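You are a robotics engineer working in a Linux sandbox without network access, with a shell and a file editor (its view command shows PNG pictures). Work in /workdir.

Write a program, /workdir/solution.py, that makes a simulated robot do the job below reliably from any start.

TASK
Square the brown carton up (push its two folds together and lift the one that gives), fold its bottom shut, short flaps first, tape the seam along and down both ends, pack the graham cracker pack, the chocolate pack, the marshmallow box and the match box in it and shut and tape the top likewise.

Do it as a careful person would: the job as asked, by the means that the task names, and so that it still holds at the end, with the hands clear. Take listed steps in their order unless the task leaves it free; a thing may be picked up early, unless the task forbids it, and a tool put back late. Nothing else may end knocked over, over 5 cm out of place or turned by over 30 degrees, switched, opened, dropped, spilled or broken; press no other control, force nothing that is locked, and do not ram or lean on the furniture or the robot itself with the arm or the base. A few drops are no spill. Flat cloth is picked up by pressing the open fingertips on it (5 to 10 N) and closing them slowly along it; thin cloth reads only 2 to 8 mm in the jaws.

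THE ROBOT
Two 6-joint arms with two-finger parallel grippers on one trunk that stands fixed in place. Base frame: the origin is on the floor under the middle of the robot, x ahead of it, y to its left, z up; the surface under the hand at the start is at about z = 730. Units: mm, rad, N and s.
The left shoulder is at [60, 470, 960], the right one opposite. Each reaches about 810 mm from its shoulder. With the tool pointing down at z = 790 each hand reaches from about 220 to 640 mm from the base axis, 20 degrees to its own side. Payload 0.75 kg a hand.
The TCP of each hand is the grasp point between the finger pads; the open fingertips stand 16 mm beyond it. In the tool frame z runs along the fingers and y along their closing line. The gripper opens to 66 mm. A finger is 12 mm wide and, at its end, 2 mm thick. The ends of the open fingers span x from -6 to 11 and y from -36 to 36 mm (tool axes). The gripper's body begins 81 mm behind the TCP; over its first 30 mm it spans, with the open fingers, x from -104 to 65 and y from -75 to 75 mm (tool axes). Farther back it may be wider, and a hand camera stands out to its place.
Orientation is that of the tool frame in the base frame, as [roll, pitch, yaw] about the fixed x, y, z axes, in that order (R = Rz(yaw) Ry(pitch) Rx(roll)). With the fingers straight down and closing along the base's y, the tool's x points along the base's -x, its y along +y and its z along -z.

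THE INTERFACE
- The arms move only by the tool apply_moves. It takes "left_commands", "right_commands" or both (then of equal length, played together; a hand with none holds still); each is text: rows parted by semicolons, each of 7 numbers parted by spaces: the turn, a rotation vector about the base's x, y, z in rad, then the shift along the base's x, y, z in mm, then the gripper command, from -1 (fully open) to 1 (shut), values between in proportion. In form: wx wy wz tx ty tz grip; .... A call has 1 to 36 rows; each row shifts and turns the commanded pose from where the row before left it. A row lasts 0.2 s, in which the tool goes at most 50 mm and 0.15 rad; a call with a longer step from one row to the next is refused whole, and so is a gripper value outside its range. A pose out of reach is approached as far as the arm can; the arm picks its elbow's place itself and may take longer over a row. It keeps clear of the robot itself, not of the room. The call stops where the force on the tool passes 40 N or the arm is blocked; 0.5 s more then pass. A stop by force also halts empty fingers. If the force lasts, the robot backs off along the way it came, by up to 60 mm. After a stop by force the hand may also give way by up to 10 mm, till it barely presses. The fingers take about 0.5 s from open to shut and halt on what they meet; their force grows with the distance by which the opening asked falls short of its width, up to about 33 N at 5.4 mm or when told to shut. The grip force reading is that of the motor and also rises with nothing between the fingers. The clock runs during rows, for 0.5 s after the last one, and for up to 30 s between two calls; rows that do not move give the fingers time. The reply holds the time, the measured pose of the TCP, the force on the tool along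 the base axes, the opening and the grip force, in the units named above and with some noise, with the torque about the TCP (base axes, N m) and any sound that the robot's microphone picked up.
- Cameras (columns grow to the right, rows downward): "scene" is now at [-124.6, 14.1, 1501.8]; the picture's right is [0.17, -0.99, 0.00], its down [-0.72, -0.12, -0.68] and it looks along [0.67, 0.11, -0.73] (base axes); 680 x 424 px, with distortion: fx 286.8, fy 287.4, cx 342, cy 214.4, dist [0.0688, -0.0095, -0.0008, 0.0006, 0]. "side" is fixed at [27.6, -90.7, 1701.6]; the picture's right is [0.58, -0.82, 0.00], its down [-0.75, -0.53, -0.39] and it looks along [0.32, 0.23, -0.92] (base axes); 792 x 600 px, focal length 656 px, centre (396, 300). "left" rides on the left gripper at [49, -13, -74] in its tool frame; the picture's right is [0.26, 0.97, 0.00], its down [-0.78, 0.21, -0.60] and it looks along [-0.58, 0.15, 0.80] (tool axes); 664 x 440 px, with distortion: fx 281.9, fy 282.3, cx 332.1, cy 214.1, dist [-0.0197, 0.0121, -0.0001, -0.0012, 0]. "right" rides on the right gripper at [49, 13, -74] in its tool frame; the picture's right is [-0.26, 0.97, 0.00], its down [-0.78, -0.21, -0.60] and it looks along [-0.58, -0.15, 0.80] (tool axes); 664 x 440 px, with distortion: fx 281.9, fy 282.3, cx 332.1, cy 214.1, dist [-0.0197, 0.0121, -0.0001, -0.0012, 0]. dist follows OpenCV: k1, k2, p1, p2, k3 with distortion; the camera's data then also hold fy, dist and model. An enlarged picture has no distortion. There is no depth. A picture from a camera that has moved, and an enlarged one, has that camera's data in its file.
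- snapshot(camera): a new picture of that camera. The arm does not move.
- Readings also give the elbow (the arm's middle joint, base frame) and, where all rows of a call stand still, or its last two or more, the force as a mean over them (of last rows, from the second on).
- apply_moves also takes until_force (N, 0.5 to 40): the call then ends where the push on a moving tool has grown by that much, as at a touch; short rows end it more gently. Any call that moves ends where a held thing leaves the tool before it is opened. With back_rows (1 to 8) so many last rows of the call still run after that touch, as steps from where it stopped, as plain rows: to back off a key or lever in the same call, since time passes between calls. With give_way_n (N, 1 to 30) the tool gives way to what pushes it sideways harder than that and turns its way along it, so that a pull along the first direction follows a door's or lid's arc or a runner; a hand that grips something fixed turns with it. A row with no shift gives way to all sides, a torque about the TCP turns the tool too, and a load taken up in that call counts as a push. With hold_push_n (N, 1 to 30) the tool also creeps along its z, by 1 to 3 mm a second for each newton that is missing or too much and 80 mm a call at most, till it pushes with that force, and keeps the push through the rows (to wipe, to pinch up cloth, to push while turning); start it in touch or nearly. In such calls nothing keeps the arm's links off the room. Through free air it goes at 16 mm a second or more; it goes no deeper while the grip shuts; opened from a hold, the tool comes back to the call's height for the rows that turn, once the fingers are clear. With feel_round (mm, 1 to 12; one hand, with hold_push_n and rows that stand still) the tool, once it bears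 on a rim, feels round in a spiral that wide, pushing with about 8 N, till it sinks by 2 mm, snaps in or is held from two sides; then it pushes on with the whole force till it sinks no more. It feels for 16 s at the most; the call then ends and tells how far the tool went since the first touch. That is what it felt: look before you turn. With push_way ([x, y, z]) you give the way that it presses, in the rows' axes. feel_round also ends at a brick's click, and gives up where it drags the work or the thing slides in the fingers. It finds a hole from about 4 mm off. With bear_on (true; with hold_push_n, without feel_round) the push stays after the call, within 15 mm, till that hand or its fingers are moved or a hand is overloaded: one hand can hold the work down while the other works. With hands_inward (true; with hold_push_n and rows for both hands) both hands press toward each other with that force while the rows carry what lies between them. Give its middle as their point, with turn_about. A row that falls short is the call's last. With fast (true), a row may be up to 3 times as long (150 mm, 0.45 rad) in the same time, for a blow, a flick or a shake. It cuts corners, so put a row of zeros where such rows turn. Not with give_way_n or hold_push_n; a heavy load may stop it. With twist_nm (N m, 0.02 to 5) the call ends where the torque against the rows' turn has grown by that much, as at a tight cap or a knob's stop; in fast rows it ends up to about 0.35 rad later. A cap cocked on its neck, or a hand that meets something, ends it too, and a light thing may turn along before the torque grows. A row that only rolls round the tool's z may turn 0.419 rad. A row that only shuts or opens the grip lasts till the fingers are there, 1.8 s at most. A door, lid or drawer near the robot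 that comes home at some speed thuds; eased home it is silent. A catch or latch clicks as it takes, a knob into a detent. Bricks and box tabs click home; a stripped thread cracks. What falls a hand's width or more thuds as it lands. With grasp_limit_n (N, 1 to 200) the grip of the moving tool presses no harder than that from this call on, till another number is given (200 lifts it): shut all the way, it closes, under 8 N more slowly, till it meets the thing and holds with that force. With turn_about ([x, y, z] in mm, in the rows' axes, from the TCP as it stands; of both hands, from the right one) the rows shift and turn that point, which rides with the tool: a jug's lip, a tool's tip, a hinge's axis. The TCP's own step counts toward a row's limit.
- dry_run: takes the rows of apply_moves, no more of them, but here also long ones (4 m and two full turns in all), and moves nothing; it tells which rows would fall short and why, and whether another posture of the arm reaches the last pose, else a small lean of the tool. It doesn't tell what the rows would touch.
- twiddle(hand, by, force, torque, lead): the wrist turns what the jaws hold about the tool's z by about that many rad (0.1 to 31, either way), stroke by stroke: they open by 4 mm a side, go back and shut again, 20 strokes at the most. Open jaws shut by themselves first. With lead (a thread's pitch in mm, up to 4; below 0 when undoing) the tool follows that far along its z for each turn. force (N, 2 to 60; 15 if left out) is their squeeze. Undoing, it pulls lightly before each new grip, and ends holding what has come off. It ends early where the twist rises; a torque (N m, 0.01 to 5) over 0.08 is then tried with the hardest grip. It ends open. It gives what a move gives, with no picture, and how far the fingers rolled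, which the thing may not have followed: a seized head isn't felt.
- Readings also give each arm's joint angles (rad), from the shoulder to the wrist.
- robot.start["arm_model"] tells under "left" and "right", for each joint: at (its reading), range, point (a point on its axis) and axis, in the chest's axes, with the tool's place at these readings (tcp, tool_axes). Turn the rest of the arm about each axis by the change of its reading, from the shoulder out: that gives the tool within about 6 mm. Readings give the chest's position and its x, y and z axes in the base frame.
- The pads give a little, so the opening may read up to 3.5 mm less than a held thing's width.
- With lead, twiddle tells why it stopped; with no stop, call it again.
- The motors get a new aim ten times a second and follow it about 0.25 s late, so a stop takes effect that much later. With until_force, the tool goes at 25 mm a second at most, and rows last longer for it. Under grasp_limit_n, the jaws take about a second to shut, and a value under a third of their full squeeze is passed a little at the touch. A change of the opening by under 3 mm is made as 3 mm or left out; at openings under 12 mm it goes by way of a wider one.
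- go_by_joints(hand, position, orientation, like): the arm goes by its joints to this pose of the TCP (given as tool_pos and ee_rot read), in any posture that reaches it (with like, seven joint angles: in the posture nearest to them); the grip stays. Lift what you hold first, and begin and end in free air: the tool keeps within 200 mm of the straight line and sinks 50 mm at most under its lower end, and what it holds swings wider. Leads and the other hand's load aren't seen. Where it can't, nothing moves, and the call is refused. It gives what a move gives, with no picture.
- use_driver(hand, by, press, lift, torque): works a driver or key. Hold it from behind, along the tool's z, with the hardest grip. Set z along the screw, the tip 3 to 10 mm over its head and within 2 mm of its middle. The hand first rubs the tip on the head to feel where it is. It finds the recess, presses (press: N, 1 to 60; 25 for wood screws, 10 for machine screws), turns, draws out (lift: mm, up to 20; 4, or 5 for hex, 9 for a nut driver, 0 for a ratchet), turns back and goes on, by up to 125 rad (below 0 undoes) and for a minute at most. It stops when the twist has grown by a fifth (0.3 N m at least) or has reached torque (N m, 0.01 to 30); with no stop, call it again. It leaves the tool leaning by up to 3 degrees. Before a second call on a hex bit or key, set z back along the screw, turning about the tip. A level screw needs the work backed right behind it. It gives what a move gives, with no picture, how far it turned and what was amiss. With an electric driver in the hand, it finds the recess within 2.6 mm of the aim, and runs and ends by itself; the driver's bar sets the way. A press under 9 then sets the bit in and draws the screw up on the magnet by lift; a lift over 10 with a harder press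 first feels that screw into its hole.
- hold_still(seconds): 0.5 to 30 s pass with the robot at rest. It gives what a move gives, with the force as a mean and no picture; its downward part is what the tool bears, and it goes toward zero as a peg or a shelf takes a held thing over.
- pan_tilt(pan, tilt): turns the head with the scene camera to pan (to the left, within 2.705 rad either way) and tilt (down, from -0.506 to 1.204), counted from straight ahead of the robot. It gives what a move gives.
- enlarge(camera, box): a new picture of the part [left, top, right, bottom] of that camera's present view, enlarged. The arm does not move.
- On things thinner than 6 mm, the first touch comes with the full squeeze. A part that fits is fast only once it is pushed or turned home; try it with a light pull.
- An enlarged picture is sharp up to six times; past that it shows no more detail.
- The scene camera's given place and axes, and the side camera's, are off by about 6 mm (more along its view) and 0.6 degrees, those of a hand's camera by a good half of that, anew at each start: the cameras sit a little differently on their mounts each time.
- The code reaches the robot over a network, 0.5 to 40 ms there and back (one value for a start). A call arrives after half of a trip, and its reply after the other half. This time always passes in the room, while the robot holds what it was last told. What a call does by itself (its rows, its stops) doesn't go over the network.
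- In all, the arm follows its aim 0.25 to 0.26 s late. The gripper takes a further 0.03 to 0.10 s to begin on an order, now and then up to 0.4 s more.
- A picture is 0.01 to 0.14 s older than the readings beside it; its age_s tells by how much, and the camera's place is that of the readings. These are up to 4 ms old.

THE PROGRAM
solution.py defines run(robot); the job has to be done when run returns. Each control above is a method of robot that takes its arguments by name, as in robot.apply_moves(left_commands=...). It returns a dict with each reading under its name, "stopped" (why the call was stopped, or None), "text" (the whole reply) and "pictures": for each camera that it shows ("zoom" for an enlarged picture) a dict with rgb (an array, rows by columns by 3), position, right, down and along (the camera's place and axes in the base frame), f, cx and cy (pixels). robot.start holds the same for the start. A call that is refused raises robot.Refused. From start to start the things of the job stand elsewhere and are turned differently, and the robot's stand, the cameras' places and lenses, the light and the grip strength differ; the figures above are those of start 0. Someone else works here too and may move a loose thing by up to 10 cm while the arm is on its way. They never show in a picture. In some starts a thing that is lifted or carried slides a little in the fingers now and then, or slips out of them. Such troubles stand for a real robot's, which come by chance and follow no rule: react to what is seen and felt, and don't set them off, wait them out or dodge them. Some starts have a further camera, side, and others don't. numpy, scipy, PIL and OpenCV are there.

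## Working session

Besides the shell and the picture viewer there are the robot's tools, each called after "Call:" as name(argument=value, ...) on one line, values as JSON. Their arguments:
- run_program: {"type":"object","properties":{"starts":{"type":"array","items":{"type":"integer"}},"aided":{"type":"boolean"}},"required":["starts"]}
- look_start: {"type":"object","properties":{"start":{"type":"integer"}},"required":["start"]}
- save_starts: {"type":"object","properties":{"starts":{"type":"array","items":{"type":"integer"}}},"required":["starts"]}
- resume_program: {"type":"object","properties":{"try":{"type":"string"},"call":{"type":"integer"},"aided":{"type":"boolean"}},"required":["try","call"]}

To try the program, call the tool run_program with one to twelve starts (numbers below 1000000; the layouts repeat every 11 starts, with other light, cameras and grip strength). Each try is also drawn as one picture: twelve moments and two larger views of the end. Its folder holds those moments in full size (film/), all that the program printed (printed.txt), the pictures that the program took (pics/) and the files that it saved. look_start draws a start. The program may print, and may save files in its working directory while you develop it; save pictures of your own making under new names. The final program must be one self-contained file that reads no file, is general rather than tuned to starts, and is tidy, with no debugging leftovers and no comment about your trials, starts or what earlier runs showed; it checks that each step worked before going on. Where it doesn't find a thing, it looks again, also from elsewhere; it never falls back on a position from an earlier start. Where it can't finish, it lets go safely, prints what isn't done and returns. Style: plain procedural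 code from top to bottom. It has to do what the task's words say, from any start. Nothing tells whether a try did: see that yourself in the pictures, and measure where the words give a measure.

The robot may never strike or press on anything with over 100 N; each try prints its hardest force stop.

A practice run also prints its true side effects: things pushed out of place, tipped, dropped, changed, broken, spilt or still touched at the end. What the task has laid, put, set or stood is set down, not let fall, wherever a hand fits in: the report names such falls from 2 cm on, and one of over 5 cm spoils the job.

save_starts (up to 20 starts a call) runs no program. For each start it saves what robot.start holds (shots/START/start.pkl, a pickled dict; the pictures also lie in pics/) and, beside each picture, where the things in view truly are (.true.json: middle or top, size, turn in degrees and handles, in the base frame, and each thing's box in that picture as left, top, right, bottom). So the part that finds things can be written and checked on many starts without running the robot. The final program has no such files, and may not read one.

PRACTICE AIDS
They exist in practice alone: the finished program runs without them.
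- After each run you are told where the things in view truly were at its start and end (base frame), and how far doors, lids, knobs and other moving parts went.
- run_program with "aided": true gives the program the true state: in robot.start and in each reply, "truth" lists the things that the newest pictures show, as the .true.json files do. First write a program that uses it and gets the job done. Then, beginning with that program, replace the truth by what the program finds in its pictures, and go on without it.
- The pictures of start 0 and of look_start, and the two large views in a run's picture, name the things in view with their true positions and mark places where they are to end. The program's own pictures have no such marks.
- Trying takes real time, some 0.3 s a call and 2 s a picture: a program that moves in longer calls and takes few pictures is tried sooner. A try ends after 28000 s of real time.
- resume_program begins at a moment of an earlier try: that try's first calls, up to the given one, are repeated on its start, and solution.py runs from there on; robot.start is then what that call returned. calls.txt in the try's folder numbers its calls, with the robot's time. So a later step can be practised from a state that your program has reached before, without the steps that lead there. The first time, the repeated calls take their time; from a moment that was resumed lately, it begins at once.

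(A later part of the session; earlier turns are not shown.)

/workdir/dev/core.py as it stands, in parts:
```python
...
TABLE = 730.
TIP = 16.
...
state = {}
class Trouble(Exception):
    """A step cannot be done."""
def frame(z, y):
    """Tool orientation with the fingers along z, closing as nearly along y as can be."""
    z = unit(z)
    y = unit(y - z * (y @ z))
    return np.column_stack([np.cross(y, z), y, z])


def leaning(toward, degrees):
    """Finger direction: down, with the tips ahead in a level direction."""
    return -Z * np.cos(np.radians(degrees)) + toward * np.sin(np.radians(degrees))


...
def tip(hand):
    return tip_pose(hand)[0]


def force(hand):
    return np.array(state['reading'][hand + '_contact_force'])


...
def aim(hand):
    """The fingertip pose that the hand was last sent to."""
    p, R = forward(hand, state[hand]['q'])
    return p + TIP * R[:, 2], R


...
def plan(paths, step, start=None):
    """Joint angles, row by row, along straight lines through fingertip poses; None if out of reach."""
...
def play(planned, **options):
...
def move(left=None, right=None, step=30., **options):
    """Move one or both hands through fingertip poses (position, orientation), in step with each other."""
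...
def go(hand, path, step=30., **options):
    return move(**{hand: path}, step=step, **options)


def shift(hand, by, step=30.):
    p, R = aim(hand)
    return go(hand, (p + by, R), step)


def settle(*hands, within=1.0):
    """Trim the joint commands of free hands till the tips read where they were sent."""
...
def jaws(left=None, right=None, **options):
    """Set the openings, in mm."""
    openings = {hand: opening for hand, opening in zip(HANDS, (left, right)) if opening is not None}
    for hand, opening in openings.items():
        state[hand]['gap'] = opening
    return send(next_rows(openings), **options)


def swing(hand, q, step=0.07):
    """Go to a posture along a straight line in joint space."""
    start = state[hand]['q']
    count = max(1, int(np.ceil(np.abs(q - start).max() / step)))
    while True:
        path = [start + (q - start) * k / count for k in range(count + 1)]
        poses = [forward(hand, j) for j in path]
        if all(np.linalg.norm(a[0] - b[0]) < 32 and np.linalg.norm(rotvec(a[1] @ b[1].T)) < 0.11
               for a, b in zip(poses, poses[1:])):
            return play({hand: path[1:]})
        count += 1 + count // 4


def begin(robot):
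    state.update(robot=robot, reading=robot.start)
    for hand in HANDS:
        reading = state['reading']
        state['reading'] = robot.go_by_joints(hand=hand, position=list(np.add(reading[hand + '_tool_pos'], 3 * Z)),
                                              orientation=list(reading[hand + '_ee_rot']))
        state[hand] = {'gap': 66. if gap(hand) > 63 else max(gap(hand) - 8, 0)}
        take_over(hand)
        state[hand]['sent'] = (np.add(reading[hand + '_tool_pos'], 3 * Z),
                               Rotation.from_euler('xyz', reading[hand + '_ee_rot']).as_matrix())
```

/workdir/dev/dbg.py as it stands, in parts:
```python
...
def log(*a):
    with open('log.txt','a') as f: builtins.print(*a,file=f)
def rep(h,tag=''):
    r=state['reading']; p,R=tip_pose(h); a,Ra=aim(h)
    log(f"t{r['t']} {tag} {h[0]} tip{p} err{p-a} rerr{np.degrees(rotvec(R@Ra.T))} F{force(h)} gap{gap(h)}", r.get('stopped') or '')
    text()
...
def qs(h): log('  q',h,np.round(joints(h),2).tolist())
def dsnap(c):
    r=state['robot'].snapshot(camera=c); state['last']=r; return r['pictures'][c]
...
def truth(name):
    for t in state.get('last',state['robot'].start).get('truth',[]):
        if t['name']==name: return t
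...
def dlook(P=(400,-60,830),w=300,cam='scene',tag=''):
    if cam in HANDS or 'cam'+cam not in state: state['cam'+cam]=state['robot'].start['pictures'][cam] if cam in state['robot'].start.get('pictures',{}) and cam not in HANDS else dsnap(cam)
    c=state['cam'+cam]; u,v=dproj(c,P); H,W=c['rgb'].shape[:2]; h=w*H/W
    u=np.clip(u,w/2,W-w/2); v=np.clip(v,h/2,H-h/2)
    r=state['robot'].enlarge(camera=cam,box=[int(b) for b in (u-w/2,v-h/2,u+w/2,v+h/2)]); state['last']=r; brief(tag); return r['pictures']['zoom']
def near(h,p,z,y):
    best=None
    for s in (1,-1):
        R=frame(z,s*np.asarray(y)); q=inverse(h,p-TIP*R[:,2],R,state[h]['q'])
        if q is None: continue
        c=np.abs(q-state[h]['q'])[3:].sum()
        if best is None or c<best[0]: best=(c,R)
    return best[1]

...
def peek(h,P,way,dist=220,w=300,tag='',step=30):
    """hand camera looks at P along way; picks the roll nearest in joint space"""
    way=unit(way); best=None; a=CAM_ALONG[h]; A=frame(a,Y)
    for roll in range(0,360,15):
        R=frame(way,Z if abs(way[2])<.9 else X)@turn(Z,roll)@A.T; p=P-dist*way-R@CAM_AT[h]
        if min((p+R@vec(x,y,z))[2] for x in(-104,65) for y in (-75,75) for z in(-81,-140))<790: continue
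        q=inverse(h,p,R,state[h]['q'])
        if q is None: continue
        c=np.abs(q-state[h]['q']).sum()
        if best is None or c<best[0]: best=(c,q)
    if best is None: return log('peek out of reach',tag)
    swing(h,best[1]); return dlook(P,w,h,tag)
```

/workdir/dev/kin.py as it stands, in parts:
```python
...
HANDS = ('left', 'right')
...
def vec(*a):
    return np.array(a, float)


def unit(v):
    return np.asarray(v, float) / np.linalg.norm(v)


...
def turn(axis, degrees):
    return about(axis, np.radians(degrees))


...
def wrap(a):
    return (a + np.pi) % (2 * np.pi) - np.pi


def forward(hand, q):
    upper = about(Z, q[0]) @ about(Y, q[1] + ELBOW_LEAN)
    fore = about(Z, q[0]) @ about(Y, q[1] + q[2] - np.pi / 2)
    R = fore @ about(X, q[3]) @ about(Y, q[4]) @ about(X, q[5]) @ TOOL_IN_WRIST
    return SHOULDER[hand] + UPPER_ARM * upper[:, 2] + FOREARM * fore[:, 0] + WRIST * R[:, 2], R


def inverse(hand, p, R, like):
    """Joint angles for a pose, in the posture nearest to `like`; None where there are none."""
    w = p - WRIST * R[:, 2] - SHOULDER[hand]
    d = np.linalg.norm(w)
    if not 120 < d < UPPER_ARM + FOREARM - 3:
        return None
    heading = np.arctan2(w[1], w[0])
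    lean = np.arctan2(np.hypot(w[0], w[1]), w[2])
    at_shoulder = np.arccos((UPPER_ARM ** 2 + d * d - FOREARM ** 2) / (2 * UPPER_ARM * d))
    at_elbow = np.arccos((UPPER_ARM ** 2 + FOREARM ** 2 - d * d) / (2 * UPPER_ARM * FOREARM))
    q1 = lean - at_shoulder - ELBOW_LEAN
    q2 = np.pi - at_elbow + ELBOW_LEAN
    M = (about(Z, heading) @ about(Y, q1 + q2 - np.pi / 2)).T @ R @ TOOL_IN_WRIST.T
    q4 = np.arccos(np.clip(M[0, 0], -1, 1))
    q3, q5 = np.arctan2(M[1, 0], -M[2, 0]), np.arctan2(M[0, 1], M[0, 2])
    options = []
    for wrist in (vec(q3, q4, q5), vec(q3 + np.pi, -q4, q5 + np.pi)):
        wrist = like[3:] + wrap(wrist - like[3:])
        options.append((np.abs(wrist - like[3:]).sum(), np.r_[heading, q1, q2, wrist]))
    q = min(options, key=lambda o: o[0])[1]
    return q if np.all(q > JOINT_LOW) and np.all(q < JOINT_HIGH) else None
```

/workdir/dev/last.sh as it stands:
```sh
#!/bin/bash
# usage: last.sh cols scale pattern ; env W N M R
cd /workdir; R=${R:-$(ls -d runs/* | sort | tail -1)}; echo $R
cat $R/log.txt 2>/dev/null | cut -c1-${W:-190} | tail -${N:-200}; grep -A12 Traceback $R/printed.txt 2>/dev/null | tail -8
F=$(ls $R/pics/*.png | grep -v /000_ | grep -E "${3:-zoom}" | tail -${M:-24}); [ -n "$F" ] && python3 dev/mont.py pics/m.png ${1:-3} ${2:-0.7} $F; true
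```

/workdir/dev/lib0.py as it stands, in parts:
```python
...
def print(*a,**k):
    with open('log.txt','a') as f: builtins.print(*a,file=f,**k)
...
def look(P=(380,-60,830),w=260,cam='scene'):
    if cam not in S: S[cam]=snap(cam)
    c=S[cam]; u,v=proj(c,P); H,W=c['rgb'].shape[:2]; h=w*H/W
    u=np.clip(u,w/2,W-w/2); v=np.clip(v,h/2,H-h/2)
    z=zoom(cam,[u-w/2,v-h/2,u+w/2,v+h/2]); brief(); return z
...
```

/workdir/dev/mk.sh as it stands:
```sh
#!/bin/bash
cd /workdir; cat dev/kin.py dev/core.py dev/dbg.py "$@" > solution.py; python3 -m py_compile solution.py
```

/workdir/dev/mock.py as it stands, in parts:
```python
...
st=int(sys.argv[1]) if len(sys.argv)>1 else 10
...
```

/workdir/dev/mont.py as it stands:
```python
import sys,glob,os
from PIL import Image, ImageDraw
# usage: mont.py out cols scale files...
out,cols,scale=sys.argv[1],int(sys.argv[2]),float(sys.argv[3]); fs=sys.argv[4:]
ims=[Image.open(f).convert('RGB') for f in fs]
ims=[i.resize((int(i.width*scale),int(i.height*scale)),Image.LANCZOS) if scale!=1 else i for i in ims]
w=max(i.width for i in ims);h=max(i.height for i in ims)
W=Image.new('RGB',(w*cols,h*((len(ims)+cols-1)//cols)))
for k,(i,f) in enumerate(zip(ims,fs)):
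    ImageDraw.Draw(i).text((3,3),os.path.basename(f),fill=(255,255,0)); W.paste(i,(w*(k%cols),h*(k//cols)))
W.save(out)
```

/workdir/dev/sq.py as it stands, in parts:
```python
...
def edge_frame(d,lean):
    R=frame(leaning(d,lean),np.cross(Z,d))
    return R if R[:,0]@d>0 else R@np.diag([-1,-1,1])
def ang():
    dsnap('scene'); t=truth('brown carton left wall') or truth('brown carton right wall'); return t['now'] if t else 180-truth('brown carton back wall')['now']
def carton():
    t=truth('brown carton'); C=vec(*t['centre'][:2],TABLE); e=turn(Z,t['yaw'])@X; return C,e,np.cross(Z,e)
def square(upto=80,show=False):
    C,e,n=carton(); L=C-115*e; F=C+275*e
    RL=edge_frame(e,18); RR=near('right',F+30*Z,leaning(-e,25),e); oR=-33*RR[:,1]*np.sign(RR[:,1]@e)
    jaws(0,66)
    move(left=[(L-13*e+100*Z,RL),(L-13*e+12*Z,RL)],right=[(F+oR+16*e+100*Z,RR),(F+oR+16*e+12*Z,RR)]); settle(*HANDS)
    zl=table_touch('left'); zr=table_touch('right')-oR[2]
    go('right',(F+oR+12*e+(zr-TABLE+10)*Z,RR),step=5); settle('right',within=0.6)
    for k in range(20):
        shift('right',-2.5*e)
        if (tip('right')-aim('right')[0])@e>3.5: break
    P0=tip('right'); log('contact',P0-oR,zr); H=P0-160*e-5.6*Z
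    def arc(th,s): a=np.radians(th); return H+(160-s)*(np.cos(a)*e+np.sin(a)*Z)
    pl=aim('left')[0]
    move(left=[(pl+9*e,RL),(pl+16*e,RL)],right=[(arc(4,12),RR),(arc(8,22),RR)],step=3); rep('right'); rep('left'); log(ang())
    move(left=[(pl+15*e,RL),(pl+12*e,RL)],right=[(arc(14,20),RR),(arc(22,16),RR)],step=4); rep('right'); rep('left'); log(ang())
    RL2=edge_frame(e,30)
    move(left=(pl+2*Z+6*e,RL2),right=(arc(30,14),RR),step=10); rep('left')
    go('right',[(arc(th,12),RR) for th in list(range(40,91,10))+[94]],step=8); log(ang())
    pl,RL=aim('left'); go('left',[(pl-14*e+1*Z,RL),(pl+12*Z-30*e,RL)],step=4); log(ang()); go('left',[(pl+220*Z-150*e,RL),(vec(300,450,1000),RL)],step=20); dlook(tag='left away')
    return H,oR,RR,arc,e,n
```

```bash
cd /workdir
cat > dev/two.py <<'E'
SIDE={'left':Y,'right':-Y}
def wall_pose(hand,middle,across,line,half,sign,press=0,dip=1.):
    """across: unit, from the left wall to the right wall"""
    inward=across if hand=='left' else -across
    w=-SIDE[hand]+0.6*inward-1.6*dip*Z
    R=frame(w-line*(w@line),sign*line)
    return middle-inward*(half+5.5*abs(R[:,0]@inward)-press),R
def lag(across): return (aim('left')[0]-tip('left')-aim('right')[0]+tip('right'))@across
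def posture(hand,pose,like=None):
    p,R=pose; return inverse(hand,p-TIP*R[:,2],R,vec(0,0,1.5,0,1.5,0) if like is None else like)
def carry(stages,half,opening=60,dip=1.,squeeze=11,look=None):
    """stages: list of (middle, across, line)"""
    signs={}
    for h in HANDS:
        best=None
        for s in (1,-1):
            path=[wall_pose(h,*st,half,s,0,dip) for st in stages]; first=wall_pose(h,*stages[0],half,s,-30,dip)
            q=posture(h,(first[0]+100*Z,first[1]))
            pl=None if q is None else plan({h:[first]+path},20,{h:q})
            if pl:
                c=np.abs(np.array(pl[h])[:,5]).max()+(0 if path[-1][1][2,0]<0.3 else 1)
                if best is None or c<best[0]: best=(c,s,q)
        if best is None: raise Trouble('cannot carry '+h)
        signs[h]=best[1]; state[h]['gap']=opening; swing(h,best[2]); log(h,best)
    both=lambda sts,press:{h:[wall_pose(h,*st,half,signs[h],press,dip) for st in sts] for h in HANDS}
    move(**both(stages[:1],-30),step=20); move(**both(stages[:1],-12),step=8); settle(*HANDS)
    press=-12
    while press<25:
        press+=np.clip((squeeze-lag(stages[0][1]))/2,1,4); move(**both(stages[:1],press),step=4)
        if lag(stages[0][1])>squeeze-1.5: break
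    log('press',press,lag(stages[0][1])); rep('left'); rep('right')
    if look: look()
    for k in range(1,len(stages),4):
        move(**both(stages[k:k+4],press),step=12); st=stages[k:k+4][-1]; log('lag',lag(st[1]),force('left'),force('right'))
        if look: look()
    move(**both(stages[-1:],press-12),step=4); move(**both(stages[-1:],press-45),step=12)
def overbend(H,oR,RR,arc):
    go('right',[(arc(th,0)-6*Z,RR) for th in list(range(99,150,8))+[150]],step=8); log(ang())
    shift('right',110*Z,25); log('rest',ang())
def stand_up(C,e,n,goal=vec(385,-50,0)):
    K0=np.column_stack([e,n,Z]); grip=vec(0,0,25); c0=C+83*Z+5*e
    yaw0=np.degrees(np.arctan2(e[1],e[0])); st=[]
    def stage(c,K): st.append((c+K@grip,K[:,0],K[:,1]))
    stage(c0,K0); stage(c0+30*Z,K0)
    up=vec(*goal[:2],905)
    for t in np.linspace(0,1,7): stage(c0+(up-c0)*min(1,.55+t),turn(Z,yaw0+(-80-yaw0)*t)@turn(X,-90*t))
    for t in np.linspace(0,1,4)[1:]: stage(up-25*t*Z,turn(Z,-80+35*t)@turn(X,-90))
    stage(vec(*goal[:2],TABLE+131),turn(Z,-45)@turn(X,-90))
    carry(st,115,56,look=lambda:dlook((400,-50,850),260))
E
cat > dev/e9.py <<'E'
def run(robot):
    begin(robot)
    H,oR,RR,arc,e,n=square(); overbend(H,oR,RR,arc); dlook()
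    go('right',(vec(380,-300,1000),RR))
    C,e,n=carton(); stand_up(C,e,n); dlook((400,-50,850),260)
E
dev/mk.sh dev/sq.py dev/two.py dev/e9.py && python3 -W ignore dev/mock.py 10 v | cut -c1-170 | grep -v '  T ' | tail -20
```

```text
Traceback (most recent call last):
  File "/workdir/dev/mock.py", line 27, in <module>
    rb=Rb(); G['run'](rb); print('mock ok',rb.n,'calls',rb.r['t'],'s')
             ~~~~~~~~^^^^
  File "solution.py", line 416, in run
    H,oR,RR,arc,e,n=square(); overbend(H,oR,RR,arc); dlook()
                              ~~~~~~~~^^^^^^^^^^^^^
  File "solution.py", line 402, in overbend
    go('right',[(arc(th,0)-6*Z,RR) for th in list(range(99,150,8))+[150]],step=8); log(ang())
    ~~^^^^^^^^^^^^^^^^^^^^^^^^^^^^^^^^^^^^^^^^^^^^^^^^^^^^^^^^^^^^^^^^^^^^^^^^^^^
  File "solution.py", line 219, in go
    return move(**{hand: path}, step=step, **options)
  File "solution.py", line 214, in move
    raise Trouble('a pose is out of reach')
Trouble: a pose is out of reach
```

```bash
cd /workdir && sed -i 's/    for k in range(20):/    for k in range(9):/' dev/sq.py && dev/mk.sh dev/sq.py dev/two.py dev/e9.py && python3 -W ignore dev/mock.py 10 v | cut -c1-170 | grep -v '  T ' | tail -20
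```

```text
Traceback (most recent call last):
  File "/workdir/dev/mock.py", line 27, in <module>
    rb=Rb(); G['run'](rb); print('mock ok',rb.n,'calls',rb.r['t'],'s')
             ~~~~~~~~^^^^
  File "solution.py", line 416, in run
    H,oR,RR,arc,e,n=square(); overbend(H,oR,RR,arc); dlook()
                              ~~~~~~~~^^^^^^^^^^^^^
  File "solution.py", line 402, in overbend
    go('right',[(arc(th,0)-6*Z,RR) for th in list(range(99,150,8))+[150]],step=8); log(ang())
    ~~^^^^^^^^^^^^^^^^^^^^^^^^^^^^^^^^^^^^^^^^^^^^^^^^^^^^^^^^^^^^^^^^^^^^^^^^^^^
  File "solution.py", line 219, in go
    return move(**{hand: path}, step=step, **options)
  File "solution.py", line 214, in move
    raise Trouble('a pose is out of reach')
Trouble: a pose is out of reach
```

```bash
cd /workdir && cat > dev/lay.py <<'E'
import json,glob,numpy as np,cv2
im=np.full((3*330,4*500,3),255,np.uint8)
def rect(c,size,yaw):
    a=np.radians(yaw); R=np.array([[np.cos(a),-np.sin(a)],[np.sin(a),np.cos(a)]])
    return np.array([c[:2]+R@(np.array(s)*size[:2]/2) for s in((1,1),(1,-1),(-1,-1),(-1,1))])
for st in range(11):
    T={}
    for f in glob.glob(f'shots/{st}/pics/*.true.json'):
        for t in json.load(open(f))['things']: T[t['name']]=t
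    if 'red tape gun' not in T: T['red tape gun']=dict(centre=[474,-416,759],yaw=10,size=[307,125,58])
    o=np.array([(st%4)*500+230,(st//4)*330+350]); px=lambda P:(o+np.c_[-P[:,1],-P[:,0]]*0.42).astype(np.int32)
    for n,t in T.items():
        if 'size' not in t or 'inside' in n: continue
        c=np.array(t['centre']); s=np.array(t['size'])
        if n=='brown carton':
            a=np.radians(t['yaw']); c=c[:2]+80*np.array([np.cos(a),np.sin(a)]); s=np.array([390,260])
            print(st,t['centre'],t['yaw'],'gun',T['red tape gun']['centre'],T['red tape gun']['yaw'])
        cv2.polylines(im,[px(rect(c,s,t['yaw']))],True,(0,0,200) if 'gun' in n else (0,0,0),1); cv2.putText(im,n[:3],tuple(px(c[None,:2])[0]-[10,0]),0,.4,(200,0,0))
    cv2.polylines(im,[px(rect(np.array([375,-70]),np.array([230,160]),0))],True,(0,180,0),1)
    cv2.polylines(im,[px(np.array([[200,500],[200,-600]]))],False,(180,180,180),1); cv2.putText(im,str(st),tuple(o+[-200,-280]),0,.7,(0,0,0))
cv2.imwrite('pics/lay.png',im)
E
python3 dev/lay.py
```

```text
0 [384.0, -29.0, 732.0] -94.0 gun [476.0, -451.0, 759.0] 14.0
1 [377.0, 23.0, 732.0] -57.0 gun [410.0, -370.0, 759.0] 13.0
2 [439.0, -80.0, 732.0] -119.0 gun [474, -416, 759] 10
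3 [389.0, -9.0, 732.0] -66.0 gun [582.0, -378.0, 759.0] 32.0
4 [400.0, -4.0, 732.0] -88.0 gun [474, -416, 759] 10
5 [420.0, 32.0, 732.0] -80.0 gun [474, -416, 759] 10
6 [388.0, 40.0, 732.0] -88.0 gun [417.0, -351.0, 759.0] 33.0
7 [434.0, 16.0, 732.0] -99.0 gun [474, -416, 759] 10
8 [370.0, 19.0, 732.0] -68.0 gun [474, -416, 759] 10
9 [338.0, 14.0, 732.0] -93.0 gun [474, -416, 759] 10
10 [460.0, 10.0, 732.0] -90.0 gun [474, -416, 759] 10
```

View /workdir/pics/lay.png

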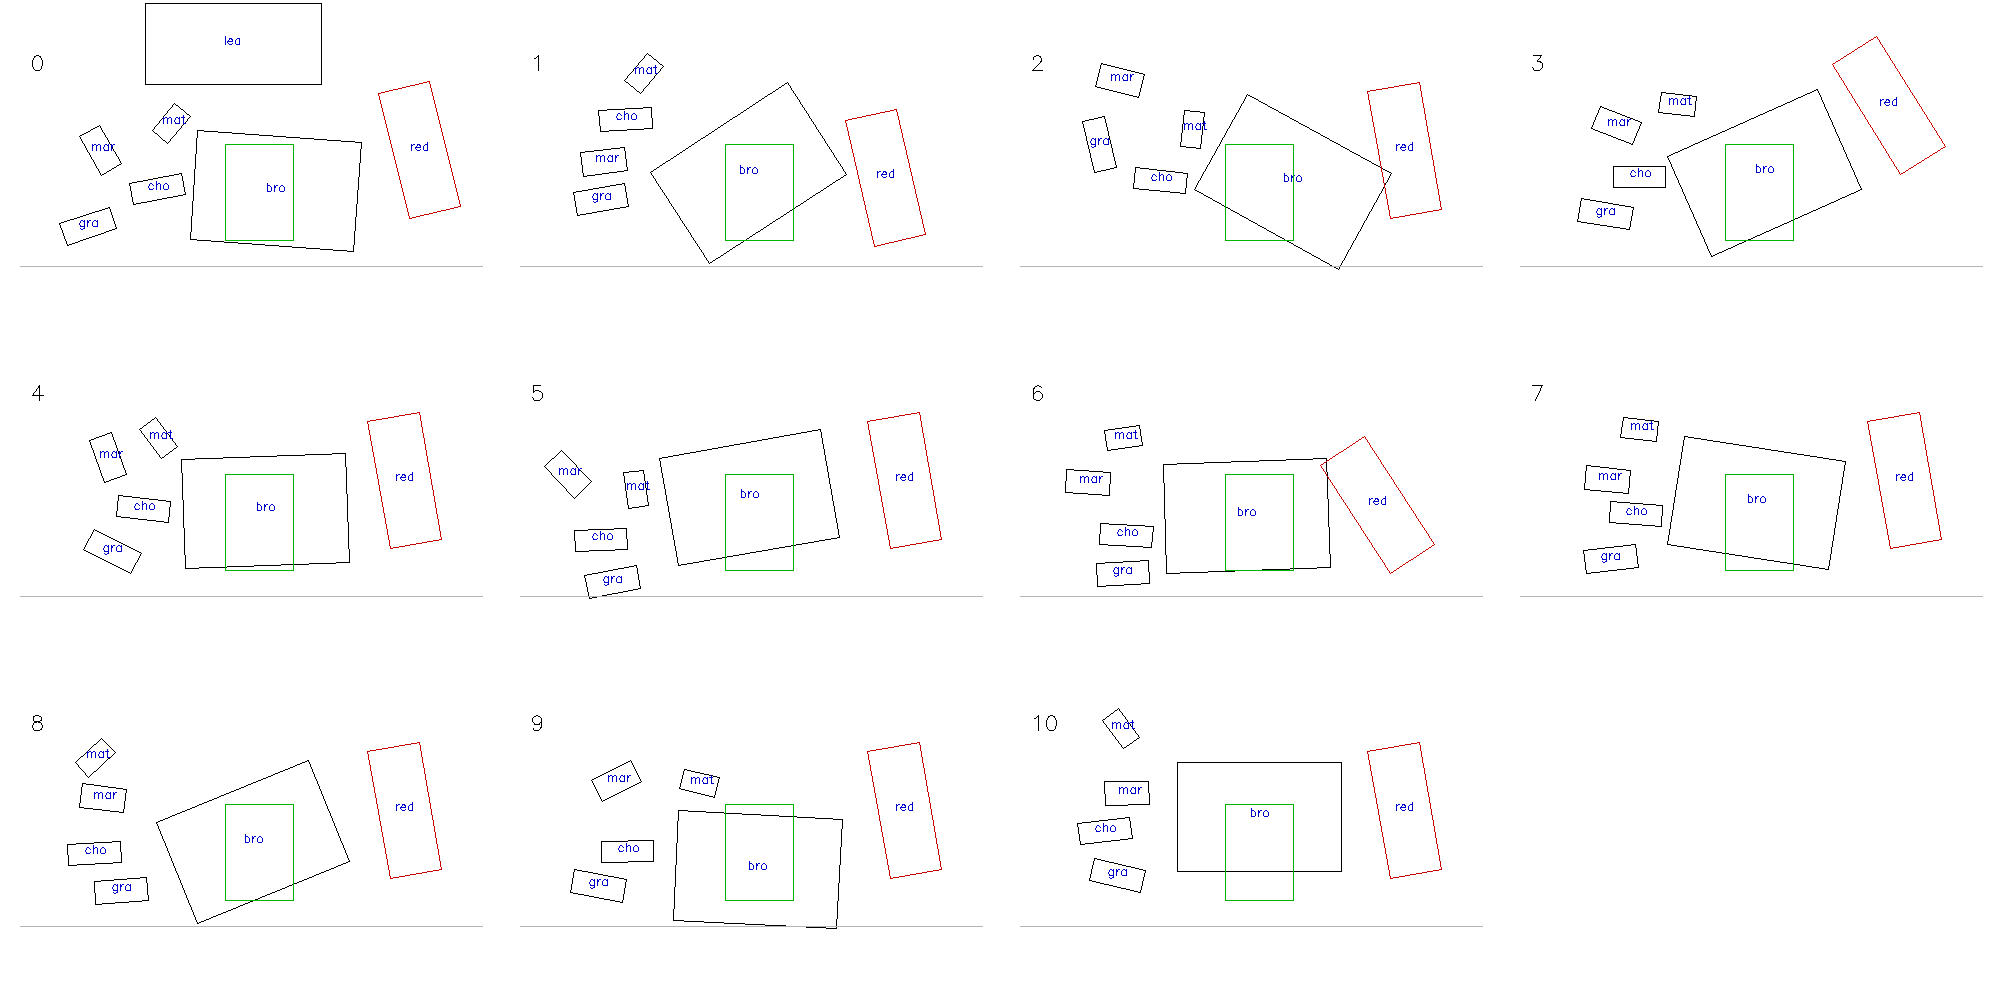

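```bash
cd /workdir && cat >> dev/two.py <<'E'
def drag(C,yaw,C2,yaw2):
    def poses(t,z):
        c=C+(C2-C)*t; e=turn(Z,yaw+(yaw2-yaw)*t)@X
        return {'left':(c-70*e+z*Z,edge_frame(-Y,18)),'right':(c+215*e+z*Z,edge_frame(Y,18))}
    jaws(0,0); move(**poses(0,120)); move(**poses(0,35),step=20); move(**poses(0,8),step=6); rep('left'); rep('right')
    ts=np.linspace(0,1,5)[1:]
    move(**{h:[poses(t,8)[h] for t in ts] for h in HANDS},step=12); rep('left'); rep('right'); move(**poses(1,25),step=8); move(**poses(1,130)); dlook(tag='dragged')
E
sed -i 's/RL2=edge_frame(e,30)/RL2=edge_frame(e,26)/' dev/sq.py
cat > dev/e9.py <<'E'
def run(robot):
    begin(robot); C,e,n=carton(); drag(C,truth('brown carton')['yaw'],vec(385,-10,TABLE),-90)
    if 'mock' in str(type(robot)).lower() or type(robot).__name__=='Rb': truth('brown carton')['centre']=[385,-10,732]
    H,oR,RR,arc,e,n=square(); overbend(H,oR,RR,arc); dlook()
    go('right',(vec(380,-300,1000),RR))
    C,e,n=carton(); stand_up(C,e,n); dlook((400,-50,850),260)
E
dev/mk.sh dev/sq.py dev/two.py dev/e9.py && python3 -W ignore dev/mock.py 10 v | cut -c1-170 | grep -v '  T ' | tail -12
```

```text
Traceback (most recent call last):
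  File "/workdir/dev/mock.py", line 27, in <module>
    rb=Rb(); G['run'](rb); print('mock ok',rb.n,'calls',rb.r['t'],'s')
             ~~~~~~~~^^^^
  File "solution.py", line 424, in run
    H,oR,RR,arc,e,n=square(); overbend(H,oR,RR,arc); dlook()
                    ~~~~~~^^
  File "solution.py", line 349, in square
    move(left=[(L-13*e+100*Z,RL),(L-13*e+12*Z,RL)],right=[(F+oR+16*e+100*Z,RR),(F+oR+16*e+12*Z,RR)]); settle(*HANDS)
    ~~~~^^^^^^^^^^^^^^^^^^^^^^^^^^^^^^^^^^^^^^^^^^^^^^^^^^^^^^^^^^^^^^^^^^^^^^^^^^^^^^^^^^^^^^^^^^^^
  File "solution.py", line 214, in move
    raise Trouble('a pose is out of reach')
Trouble: a pose is out of reach
```

```bash
cd /workdir && python3 - <<'E'
s=open('dev/core.py').read()
old=s[s.index('def swing('):s.index('def begin(')]
new='''def posture(hand, pose):
    """Joint angles for a fingertip pose, with the wrist bent its usual way; None if out of reach."""
    p, R = pose
    return inverse(hand, p - TIP * R[:, 2], R, None)


def swing(left=None, right=None):
    """Go through free air to fingertip poses, along straight lines in joint space."""
    goals = {hand: posture(hand, pose) for hand, pose in zip(HANDS, (left, right)) if pose is not None}
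    if any(q is None for q in goals.values()):
        raise Trouble('a pose is out of reach')
    count = 1 + int(max(np.abs((q - state[hand]['q']) * vec(15, 15, 12, 8, 8, 8)).max() for hand, q in goals.items()))
    return play({hand: list(np.linspace(state[hand]['q'], q, count + 1)[1:]) for hand, q in goals.items()})


'''
s=s.replace(old,new); open('dev/core.py','w').write(s)
s=open('dev/kin.py').read()
old=s[s.index('    options = []'):s.index('    return q if np.all')]
new='''    q = vec(heading, q1, q2, q3, q4, q5)
    if like is not None:
        wrists = [like[3:] + wrap(wrist - like[3:]) for wrist in (q[3:], vec(q3 + np.pi, -q4, q5 + np.pi))]
        q[3:] = min(wrists, key=lambda wrist: np.abs(wrist - like[3:]).sum())
'''
s=s.replace(old,new); open('dev/kin.py','w').write(s)
s=open('dev/dbg.py').read()
s=s.replace("    swing(h,best[1]); return","    p,R=forward(h,best[1]); swing(**{h:(p+TIP*R[:,2],R)}); return")
s=s.replace("q=inverse(h,p,R,state[h]['q'])\n        if q is None: continue\n        c=np.abs(q-state[h]['q']).sum()","q=inverse(h,p,R,None)\n        if q is None: continue\n        c=np.abs(q-state[h]['q']).sum()")
s=s.replace("q=inverse(h,p-TIP*R[:,2],R,state[h]['q'])","q=posture(h,(p,R))").replace("c=np.abs(q-state[h]['q'])[3:].sum()","c=abs(q[5])")
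s+="\ndef MOCK(): return type(state['robot']).__name__=='Rb'\n"
open('dev/dbg.py','w').write(s)
s=open('dev/two.py').read()
s=s[:s.index('def posture')]+s[s.index('def carry'):]
s=s.replace("best=(c,s,q)","best=(c,s,(first[0]+100*Z,first[1]))").replace("swing(h,best[2]); log(h,best)","swing(**{h:best[2]}); log(h,best[:2]); qs(h)")
s=s.replace("move(**poses(0,120))","swing(**poses(0,140))")
open('dev/two.py','w').write(s)
s=open('dev/sq.py').read()
s=s.replace("    move(left=[(L-13*e+100*Z,RL),(L-13*e+12*Z,RL)],right=[(F+oR+16*e+100*Z,RR),(F+oR+16*e+12*Z,RR)])","    swing(left=(L-13*e+130*Z,RL),right=(F+oR+16*e+130*Z,RR)); move(left=(L-13*e+12*Z,RL),right=(F+oR+16*e+12*Z,RR))")
open('dev/sq.py','w').write(s)
E
dev/mk.sh dev/sq.py dev/two.py dev/e9.py && python3 -W ignore dev/mock.py 10 v | cut -c1-170 | grep -v '  T ' | tail -12
```

```text
rest 2.0
left (np.float64(1.9915754068764164), -1)
  q left [-0.51, 0.19, 1.92, -0.96, 0.85, -1.49]
right (np.float64(2.0939467444596302), -1)
  q right [0.44, 0.15, 1.97, 0.96, 0.89, -1.72]
press 28.0 0.0
t86.9  l tip[385.   75.9 838. ] err[0. 0. 0.] rerr[0. 0. 0.] F[ 0.4 -0.2 -0.6] gap56 
t86.9  r tip[ 385.  -105.9  838. ] err[0. 0. 0.] rerr[-0.  0. -0.] F[-0.3 -0.2 -0.1] gap56 
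lag -3.3051508643481882e-15 [ 0.4 -0.2 -0.6] [-0.3 -0.2 -0.1]
lag 0.0 [ 0.4 -0.2 -0.6] [-0.3 -0.2 -0.1]
lag 0.0 [ 0.4 -0.2 -0.6] [-0.3 -0.2 -0.1]
```

Call:
run_program(starts=[10], aided=true)

```text
start 10: the program ran to its end; ended at 113 s after 92 calls; force stops 0; side effects: campfire box left bottom is still touched; picture: runs/028_start10/film.png
truly, at the start (base frame, mm): brown carton middle [460.0, 10.0, 732.0], turned -90.0 degrees; graham cracker pack middle [320.0, 268.0, 750.0], turned 77.0 degrees; brown carton inside top [415.0, 10.0, 813.0], turned -90.0 degrees; chocolate pack middle [426.0, 298.0, 743.0], turned 97.0 degrees; marshmallow box middle [516.0, 245.0, 751.0], turned -89.0 degrees; match box middle [670.0, 260.0, 743.0], turned 36.0 degrees; brown carton front bottom flap middle [369.0, 10.0, 732.0], turned to 0.0 degrees (shut 90.0, open 0.0); brown carton left bottom flap middle [373.0, 45.0, 738.0], turned to 0.0 degrees (shut 90.0, open 0.0); brown carton back bottom flap middle [369.0, -150.0, 741.0], turned to 0.0 degrees (shut 90.0, open 0.0); brown carton left wall middle [460.0, 45.0, 738.0], turned to 2.0 degrees (shut 90.0, open 0.0); brown carton back wall middle [460.0, -150.0, 741.0], turned to 178.0 degrees (shut 90.0, open 0.0); brown carton right bottom flap middle [373.0, -185.0, 735.0], turned to -0.0 degrees (shut 90.0, open 0.0); brown carton left top flap middle [547.0, 45.0, 738.0], turned to 0.0 degrees (shut 90.0, open 0.0); brown carton front top flap middle [551.0, 10.0, 732.0], turned to 0.0 degrees (shut 90.0, open 0.0); brown carton back top flap middle [551.0, -150.0, 741.0], turned to 0.0 degrees (shut 90.0, open 0.0)
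truly, at the end (base frame, mm): brown carton middle [298.0, 44.0, 732.0], turned -48.0 degrees; graham cracker pack middle [306.0, 275.0, 750.0], turned 65.0 degrees; brown carton inside top [265.0, 14.0, 814.0], turned -48.0 degrees; chocolate pack middle [426.0, 298.0, 743.0], turned 97.0 degrees; marshmallow box middle [516.0, 245.0, 751.0], turned -89.0 degrees; match box middle [670.0, 260.0, 743.0], turned 36.0 degrees; brown carton left wall middle [269.0, 77.0, 772.0], turned to 27.3 degrees (shut 90.0, open 0.0); brown carton right wall middle [423.0, -96.0, 769.0], turned to 27.3 degrees (shut 90.0, open 0.0); brown carton left bottom flap middle [204.0, 19.0, 771.0], turned to 1.4 degrees (shut 90.0, open 0.0); brown carton left top flap middle [334.0, 136.0, 772.0], turned to 0.5 degrees (shut 90.0, open 0.0); brown carton right top flap middle [488.0, -37.0, 769.0], turned to -0.0 degrees (shut 90.0, open 0.0); brown carton back wall middle [393.0, -62.0, 809.0], turned to 152.7 degrees (shut 90.0, open 0.0); brown carton back top flap middle [461.0, -1.0, 809.0], turned to 0.0 degrees (shut 90.0, open 0.0); brown carton front bottom flap middle [230.0, -17.0, 732.0], turned to -0.0 degrees (shut 90.0, open 0.0); brown carton right bottom flap middle [357.0, -154.0, 769.0], turned to 0.3 degrees (shut 90.0, open 0.0); brown carton front top flap middle [367.0, 105.0, 732.0], turned to 0.4 degrees (shut 90.0, open 0.0)
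truly, parts that move: brown carton front bottom flap turns from 90 (shut) to 0 (open) degrees: 0 at the start, 0 to 0 on the way, -0 at the end; brown carton left bottom flap turns from 90 (shut) to 0 (open) degrees: 0 at the start, 0 to 1.4 on the way, 1.4 at the end; brown carton back bottom flap turns from 90 (shut) to 0 (open) degrees: 0 at the start, 0 to 0 on the way, 0 at the end; brown carton left wall turns from 90 (shut) to 0 (open) degrees: 2 at the start, 2 to 135 on the way, 27.3 at the end; brown carton back wall turns from 90 (shut) to 0 (open) degrees: 178 at the start, 45 to 178 on the way, 152.7 at the end; brown carton right bottom flap turns from 90 (shut) to 0 (open) degrees: -0 at the start, -0 to 0.3 on the way, 0.3 at the end; brown carton left top flap turns from 90 (shut) to 0 (open) degrees: 0 at the start, 0 to 0.5 on the way, 0.5 at the end; brown carton front top flap turns from 90 (shut) to 0 (open) degrees: 0 at the start, 0 to 0.4 on the way, 0.4 at the end
```

```bash
cd /workdir && W=150 dev/last.sh 3 0.6 'zoom'
```

```text
runs/028_start10
t9.3  l tip[460.4  77.8 745.5] err[ 0.4 -2.2  7.5] rerr[-0.1 -0.1 -0.4] F[-8.3  8.1 10.5] gap0.0 
t9.3  r tip[ 462.5 -205.   744.8] err[ 2.5 -0.   6.8] rerr[ 0.1 -0.2  0.1] F[-8.2 -6.8 11.6] gap0.0 
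t11.4  l tip[390.3  60.4 745.6] err[5.3 0.4 7.6] rerr[-0.4 -0.5  0.1] F[ 5.5 -2.5  1.1] gap0.0 
t11.4  r tip[ 392.4 -222.7  745.2] err[7.4 2.3 7.2] rerr[ 0.7 -1.1 -0.3] F[5.  2.1 1.8] gap0.0 
   T dragged C[394, -7, 732] yaw-88 tilt0 lw=2 bw=178 lbf=0 rbf=-0 bbf=0 ltf=0 fbf=0 btf=0 ftf=0 gun[474, -416, 759] yaw10 tilt0
contact [ 404.6 -282.4  741.6] 732.8159110507594
t45.5  r tip[ 407.5 -250.1  763.3] err[  4.8 -21.   -5.9] rerr[-1.4  0.2 -0.9] F[ -1.2 -21.2  -2.5] gap66.2 
t45.5  l tip[400.  117.6 735.7] err[ 9.9 12.7  4.2] rerr[ 0.6 -0.3  0.5] F[-5.  22.2 14.9] gap0.0 
5.0
t48.1  r tip[ 408.4 -241.7  801.7] err[  5.7 -15.7  -2.2] rerr[-0.9 -0.2 -0.7] F[ -1.4 -16.2  -0.9] gap65.9 
t48.1  l tip[399.6 118.7 736. ] err[9.7 9.8 4.5] rerr[ 0.2 -0.8  0.8] F[5.5 8.  3.4] gap0.0 
19.0
t49.7  l tip[400.2 122.9 737.3] err[10.4  8.   3.8] rerr[ 0.  -1.   0.7] F[7.4 7.4 2.6] gap0.0 
106.7
112.5
   T left away C[394, -59, 732] yaw-85 tilt0 bw=67 rw=113 btf=0 bbf=0 rtf=-0 rbf=-0 ftf=0 fbf=0 lw=113 ltf=0
135.0
rest 89.0
   T  C[390, 25, 732] yaw-88 tilt0 bw=91 bbf=0 btf=0 lw=89 lbf=0 ltf=0 rw=89 rbf=0 rtf=0 fbf=0
left (np.float64(1.9915754068764164), -1)
  q left [-0.44, 0.14, 2.0, -0.97, 0.87, -1.43]
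right (np.float64(2.003429187941485), -1)
  q right [0.51, 0.24, 1.85, 0.94, 0.89, -1.66]
press 21.316637262648438 10.016816983365885
t93.5  l tip[390.7 121.7 836.8] err[ 3.9  4.1 -1.2] rerr[0.3 0.  0.4] F[-5.2 10.   4.5] gap55.9 
t93.5  r tip[397.1 -83.4 836.6] err[ 3.6 -5.9 -1.4] rerr[-0.1 -0.1 -0.6] F[ -4.1 -12.4   4.2] gap55.9 
   T  C[392, 41, 771] yaw-88 tilt20 lw=45 rw=45 lbf=0 rbf=0 rtf=0 bw=135 ltf=0 fbf=0 bbf=0 btf=0
lag 3.6272407345933706 [-4.2  3.7  1.4] [-6.9 -3.8  0.3]
   T  C[385, 22, 770] yaw-95 tilt20 rw=46 rtf=0 bw=134 lw=46 btf=0 rbf=0 lbf=0 bbf=0 ltf=0 fbf=0
lag 1.5325348909585665 [ 3.6 -0.3 -2.4] [ 3.5 -1.3 -4.2]
   T  C[357, 46, 779] yaw-83 tilt24 rw=28 rtf=0 bw=152 lw=28 btf=0 rbf=0 ltf=0 bbf=0 ftf=0 lbf=0
lag -1.5177962442416686 [-3.3  3.8  7.2] [-4.6 -2.5  1.3]
   T  C[299, 47, 763] yaw-50 tilt24 rw=14 rtf=0 bw=166 lw=14 btf=0 rbf=0 ftf=0 ltf=0 fbf=0 lbf=0
   T  C[298, 44, 732] yaw-48 tilt0 lw=27 rw=27 lbf=1 ltf=0 rtf=-0 bw=153 btf=0 fbf=-0 rbf=0 ftf=0
```

View /workdir/pics/m.png

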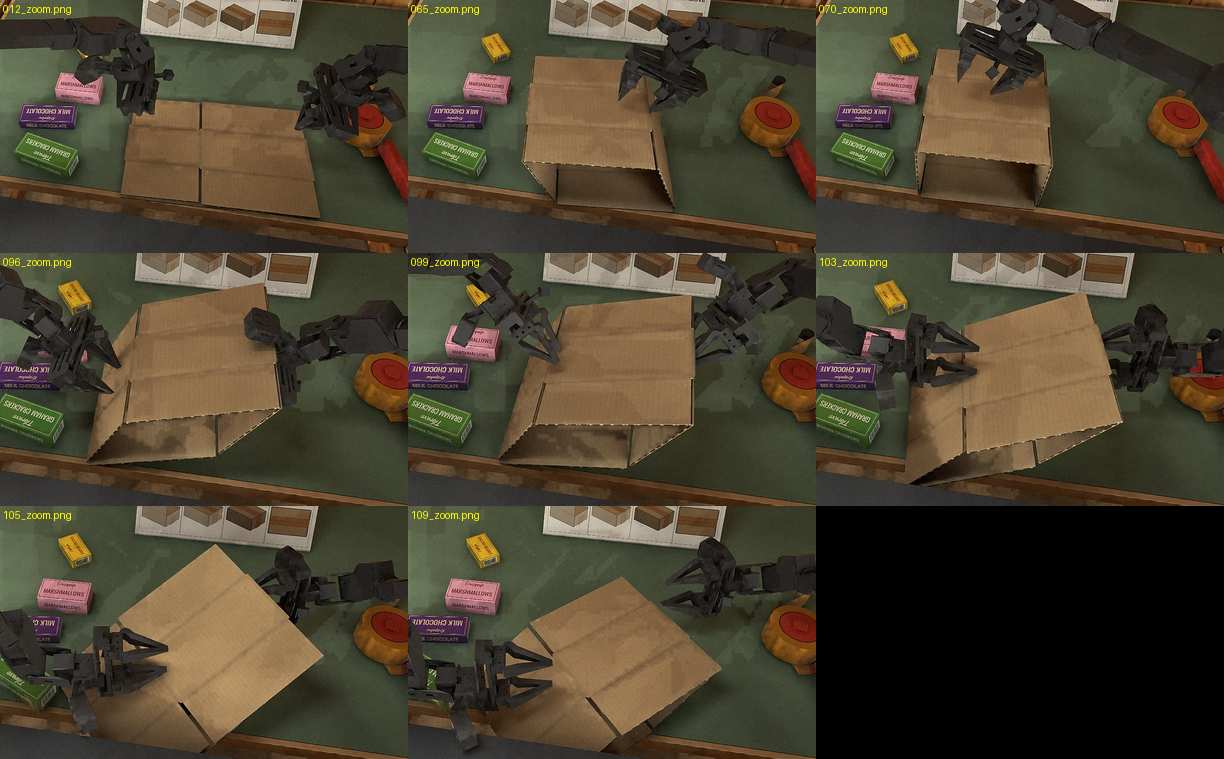

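```bash
cd /workdir
cat > dev/sq.py <<'E'
def table_touch(*hands):
    todo=list(hands)
    for k in range(12):
        move(**{h:(aim(h)[0]-2*Z,aim(h)[1]) for h in todo})
        todo=[h for h in todo if tip(h)[2]-aim(h)[0][2]<4]
        if not todo: break
def edge_frame(d,lean):
    R=frame(leaning(d,lean),np.cross(Z,d))
    return R if R[:,0]@d>0 else R@np.diag([-1,-1,1])
def ang():
    dsnap('scene'); t=truth('brown carton left wall') or truth('brown carton right wall'); return t['now'] if t else 180-truth('brown carton back wall')['now']
def carton():
    t=truth('brown carton'); C=vec(*t['centre'][:2],TABLE); e=turn(Z,t['yaw'])@X; return C,e,np.cross(Z,e)
def drag(C,yaw,C2,yaw2):
    def poses(t,z):
        c=C+(C2-C)*t; e=turn(Z,yaw+(yaw2-yaw)*t)@X
        return {'left':(c-70*e+z*Z,edge_frame(-Y,18)),'right':(c+215*e+z*Z,edge_frame(Y,18))}
    jaws(0,0); swing(**poses(0,140)); move(**poses(0,35),step=20); move(**poses(0,9),step=6)
    ts=np.linspace(0,1,5)[1:]
    move(**{h:[poses(t,9)[h] for t in ts] for h in HANDS},step=12); move(**poses(1,25),step=8); move(**poses(1,130)); dlook(tag='dragged')
def square():
    C,e,n=carton(); L=C-115*e; F=C+275*e
    RL=edge_frame(e,18); RR=near('right',F+30*Z,leaning(-e,25),e); oR=-33*RR[:,1]*np.sign(RR[:,1]@e)
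    jaws(0,66)
    swing(left=(L-13*e+130*Z,RL),right=(F+oR+16*e+130*Z,RR)); move(left=(L-13*e+12*Z,RL),right=(F+oR+16*e+12*Z,RR)); settle(*HANDS)
    table_touch(*HANDS); zr=tip('right')[2]-oR[2]
    go('right',(F+oR+12*e+(zr-TABLE+10)*Z,RR),step=5); settle('right',within=0.6)
    for k in range(12):
        shift('right',-2.5*e)
        if (tip('right')-aim('right')[0])@e>3.5: break
    P0=tip('right'); log('contact',P0-oR,zr); H=P0-160*e-5.6*Z
    def arc(th,s): a=np.radians(th); return H+(160-s)*(np.cos(a)*e+np.sin(a)*Z)
    pl=aim('left')[0]
    move(left=[(pl+9*e,RL),(pl+16*e,RL)],right=[(arc(4,12),RR),(arc(8,22),RR)],step=3)
    move(left=[(pl+15*e,RL),(pl+12*e,RL)],right=[(arc(14,20),RR),(arc(22,16),RR)],step=4); rep('right'); rep('left'); log(ang())
    RL2=edge_frame(e,26)
    move(left=(pl+3*Z+6*e,RL2),right=(arc(30,12),RR),step=10); rep('left')
    go('right',[(arc(th,s),RR) for th,s in ((40,11),(50,10),(60,9),(70,7),(77,6))],step=8); rep('right'); rep('left'); dlook(tag='77')
    pl,RL=aim('left'); go('left',[(pl-6*e+5*Z,RL),(pl+60*Z-25*e,RL)],step=6); go('left',(pl+230*Z-160*e,RL),step=25); dlook(tag='left away')
    go('right',[(arc(th,6),RR) for th in (85,95,105,113,121)],step=8); rep('right'); dlook(tag='121')
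    p=arc(124,0); p[2]=H[2]+113-6; go('right',(p,RR),step=6); rep('right'); dlook(tag='135')
    shift('right',120*Z,25); dlook(tag='rest')
E
cat > dev/two.py <<'E'
SIDE={'left':Y,'right':-Y}
def wall_pose(hand,stage,half,sign,press,single):
    """stage: middle, unit from the left wall to the right wall, line of the two fingertips"""
    middle,across,line=stage
    inward=across if hand=='left' else -across
    w=-SIDE[hand]+0.6*inward-1.4*Z
    R=edge_frame(unit(w*vec(1,1,0)),58)@np.diag([-1,-1,1]) if single else frame(w-line*(w@line),sign*line)
    return middle-inward*(half+5.5*abs(R[:,0]@inward)-press),R
def lag(across): return (aim('left')[0]-tip('left')-aim('right')[0]+tip('right'))@across
def carry(stages,half,single=(),squeeze=9,look=None):
    signs={}; starts={}
    for h in HANDS:
        best=None
        for s in (1,-1):
            path=[wall_pose(h,st,half,s,0,h in single) for st in stages]; first=wall_pose(h,stages[0],half,s,-35,h in single); first=(first[0]+110*Z,first[1])
            q=posture(h,first)
            pl=None if q is None else plan({h:path},20,{h:q})
            if pl:
                c=np.abs(np.array(pl[h])[:,5]).max()+(0 if path[-1][1][2,0]<0.3 else 1)
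                if best is None or c<best[0]: best=(c,s,first)
        if best is None: raise Trouble('cannot carry '+h)
        signs[h]=best[1]; state[h]['gap']=0 if h in single else 66; starts[h]=best[2]; log(h,best[:2])
    swing(**starts)
    both=lambda sts,press:{h:[wall_pose(h,st,half,signs[h],press,h in single) for st in sts] for h in HANDS}
    move(**both(stages[:1],-35),step=25); move(**both(stages[:1],-12),step=8); settle(*HANDS)
    press=-12
    while press<20:
        press+=np.clip((squeeze-lag(stages[0][1]))/2,1,3); move(**both(stages[:1],press),step=4)
        if lag(stages[0][1])>squeeze-1.5 or MOCK() and press>0: break
    log('press',press,lag(stages[0][1])); rep('left'); rep('right')
    if look: look()
    for k in range(1,len(stages),3):
        move(**both(stages[k:k+3],press),step=12); st=stages[k:k+3][-1]; log('lag %.1f'%lag(st[1]),force('left'),force('right'))
        press+=np.clip((squeeze-lag(st[1]))/3,-2,2)
        if look: look()
    move(**both(stages[-1:],press-12),step=4); move(**both(stages[-1:],press-45),step=12)
    move(**{h:(aim(h)[0]+130*Z+40*SIDE[h],aim(h)[1]) for h in HANDS})
def stand_up(C,e,n,goal=vec(375,-50,0),yaw1=-145):
    K0=np.column_stack([e,n,Z]); grip=vec(0,0,22); c0=C+83*Z
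    yaw0=np.degrees(np.arctan2(e[1],e[0])); st=[]
    def stage(c,K): st.append((c+K@grip,K[:,0],K[:,2]))
    stage(c0,K0); stage(c0+30*Z,K0)
    up=vec(*goal[:2],905)
    for t in np.linspace(0,1,7): stage(c0+(up-c0)*min(1,.55+t),turn(Z,yaw0+(-105-yaw0)*t)@turn(X,-90*t))
    for t in np.linspace(0,1,4)[1:]: stage(up-25*t*Z,turn(Z,-105+(yaw1+105)*t)@turn(X,-90))
    stage(vec(*goal[:2],TABLE+131),turn(Z,yaw1)@turn(X,-90))
    carry(st,115,['left'],look=lambda:dlook((400,-50,850),260))
E
cat > dev/e9.py <<'E'
def run(robot):
    begin(robot); C,e,n=carton(); drag(C,truth('brown carton')['yaw'],vec(385,-10,TABLE),-90)
    if MOCK(): truth('brown carton')['centre']=[385,-10,732]
    square(); go('right',(vec(380,-300,1000),aim('right')[1]))
    C,e,n=carton(); stand_up(C,e,n); dlook((400,-50,850),260)
E
dev/mk.sh dev/sq.py dev/two.py dev/e9.py && python3 -W ignore dev/mock.py 10 v | cut -c1-170 | grep -v '  T ' | tail -12
```

```text
Traceback (most recent call last):
  File "/workdir/dev/mock.py", line 27, in <module>
    rb=Rb(); G['run'](rb); print('mock ok',rb.n,'calls',rb.r['t'],'s')
             ~~~~~~~~^^^^
  File "solution.py", line 428, in run
    C,e,n=carton(); stand_up(C,e,n); dlook((400,-50,850),260)
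                    ~~~~~~~~^^^^^^^
  File "solution.py", line 423, in stand_up
    carry(st,115,['left'],look=lambda:dlook((400,-50,850),260))
    ~~~~~^^^^^^^^^^^^^^^^^^^^^^^^^^^^^^^^^^^^^^^^^^^^^^^^^^^^^^
  File "solution.py", line 397, in carry
    if best is None: raise Trouble('cannot carry '+h)
                     ^^^^^^^^^^^^^^^^^^^^^^^^^^^^^^^^
Trouble: cannot carry right
```

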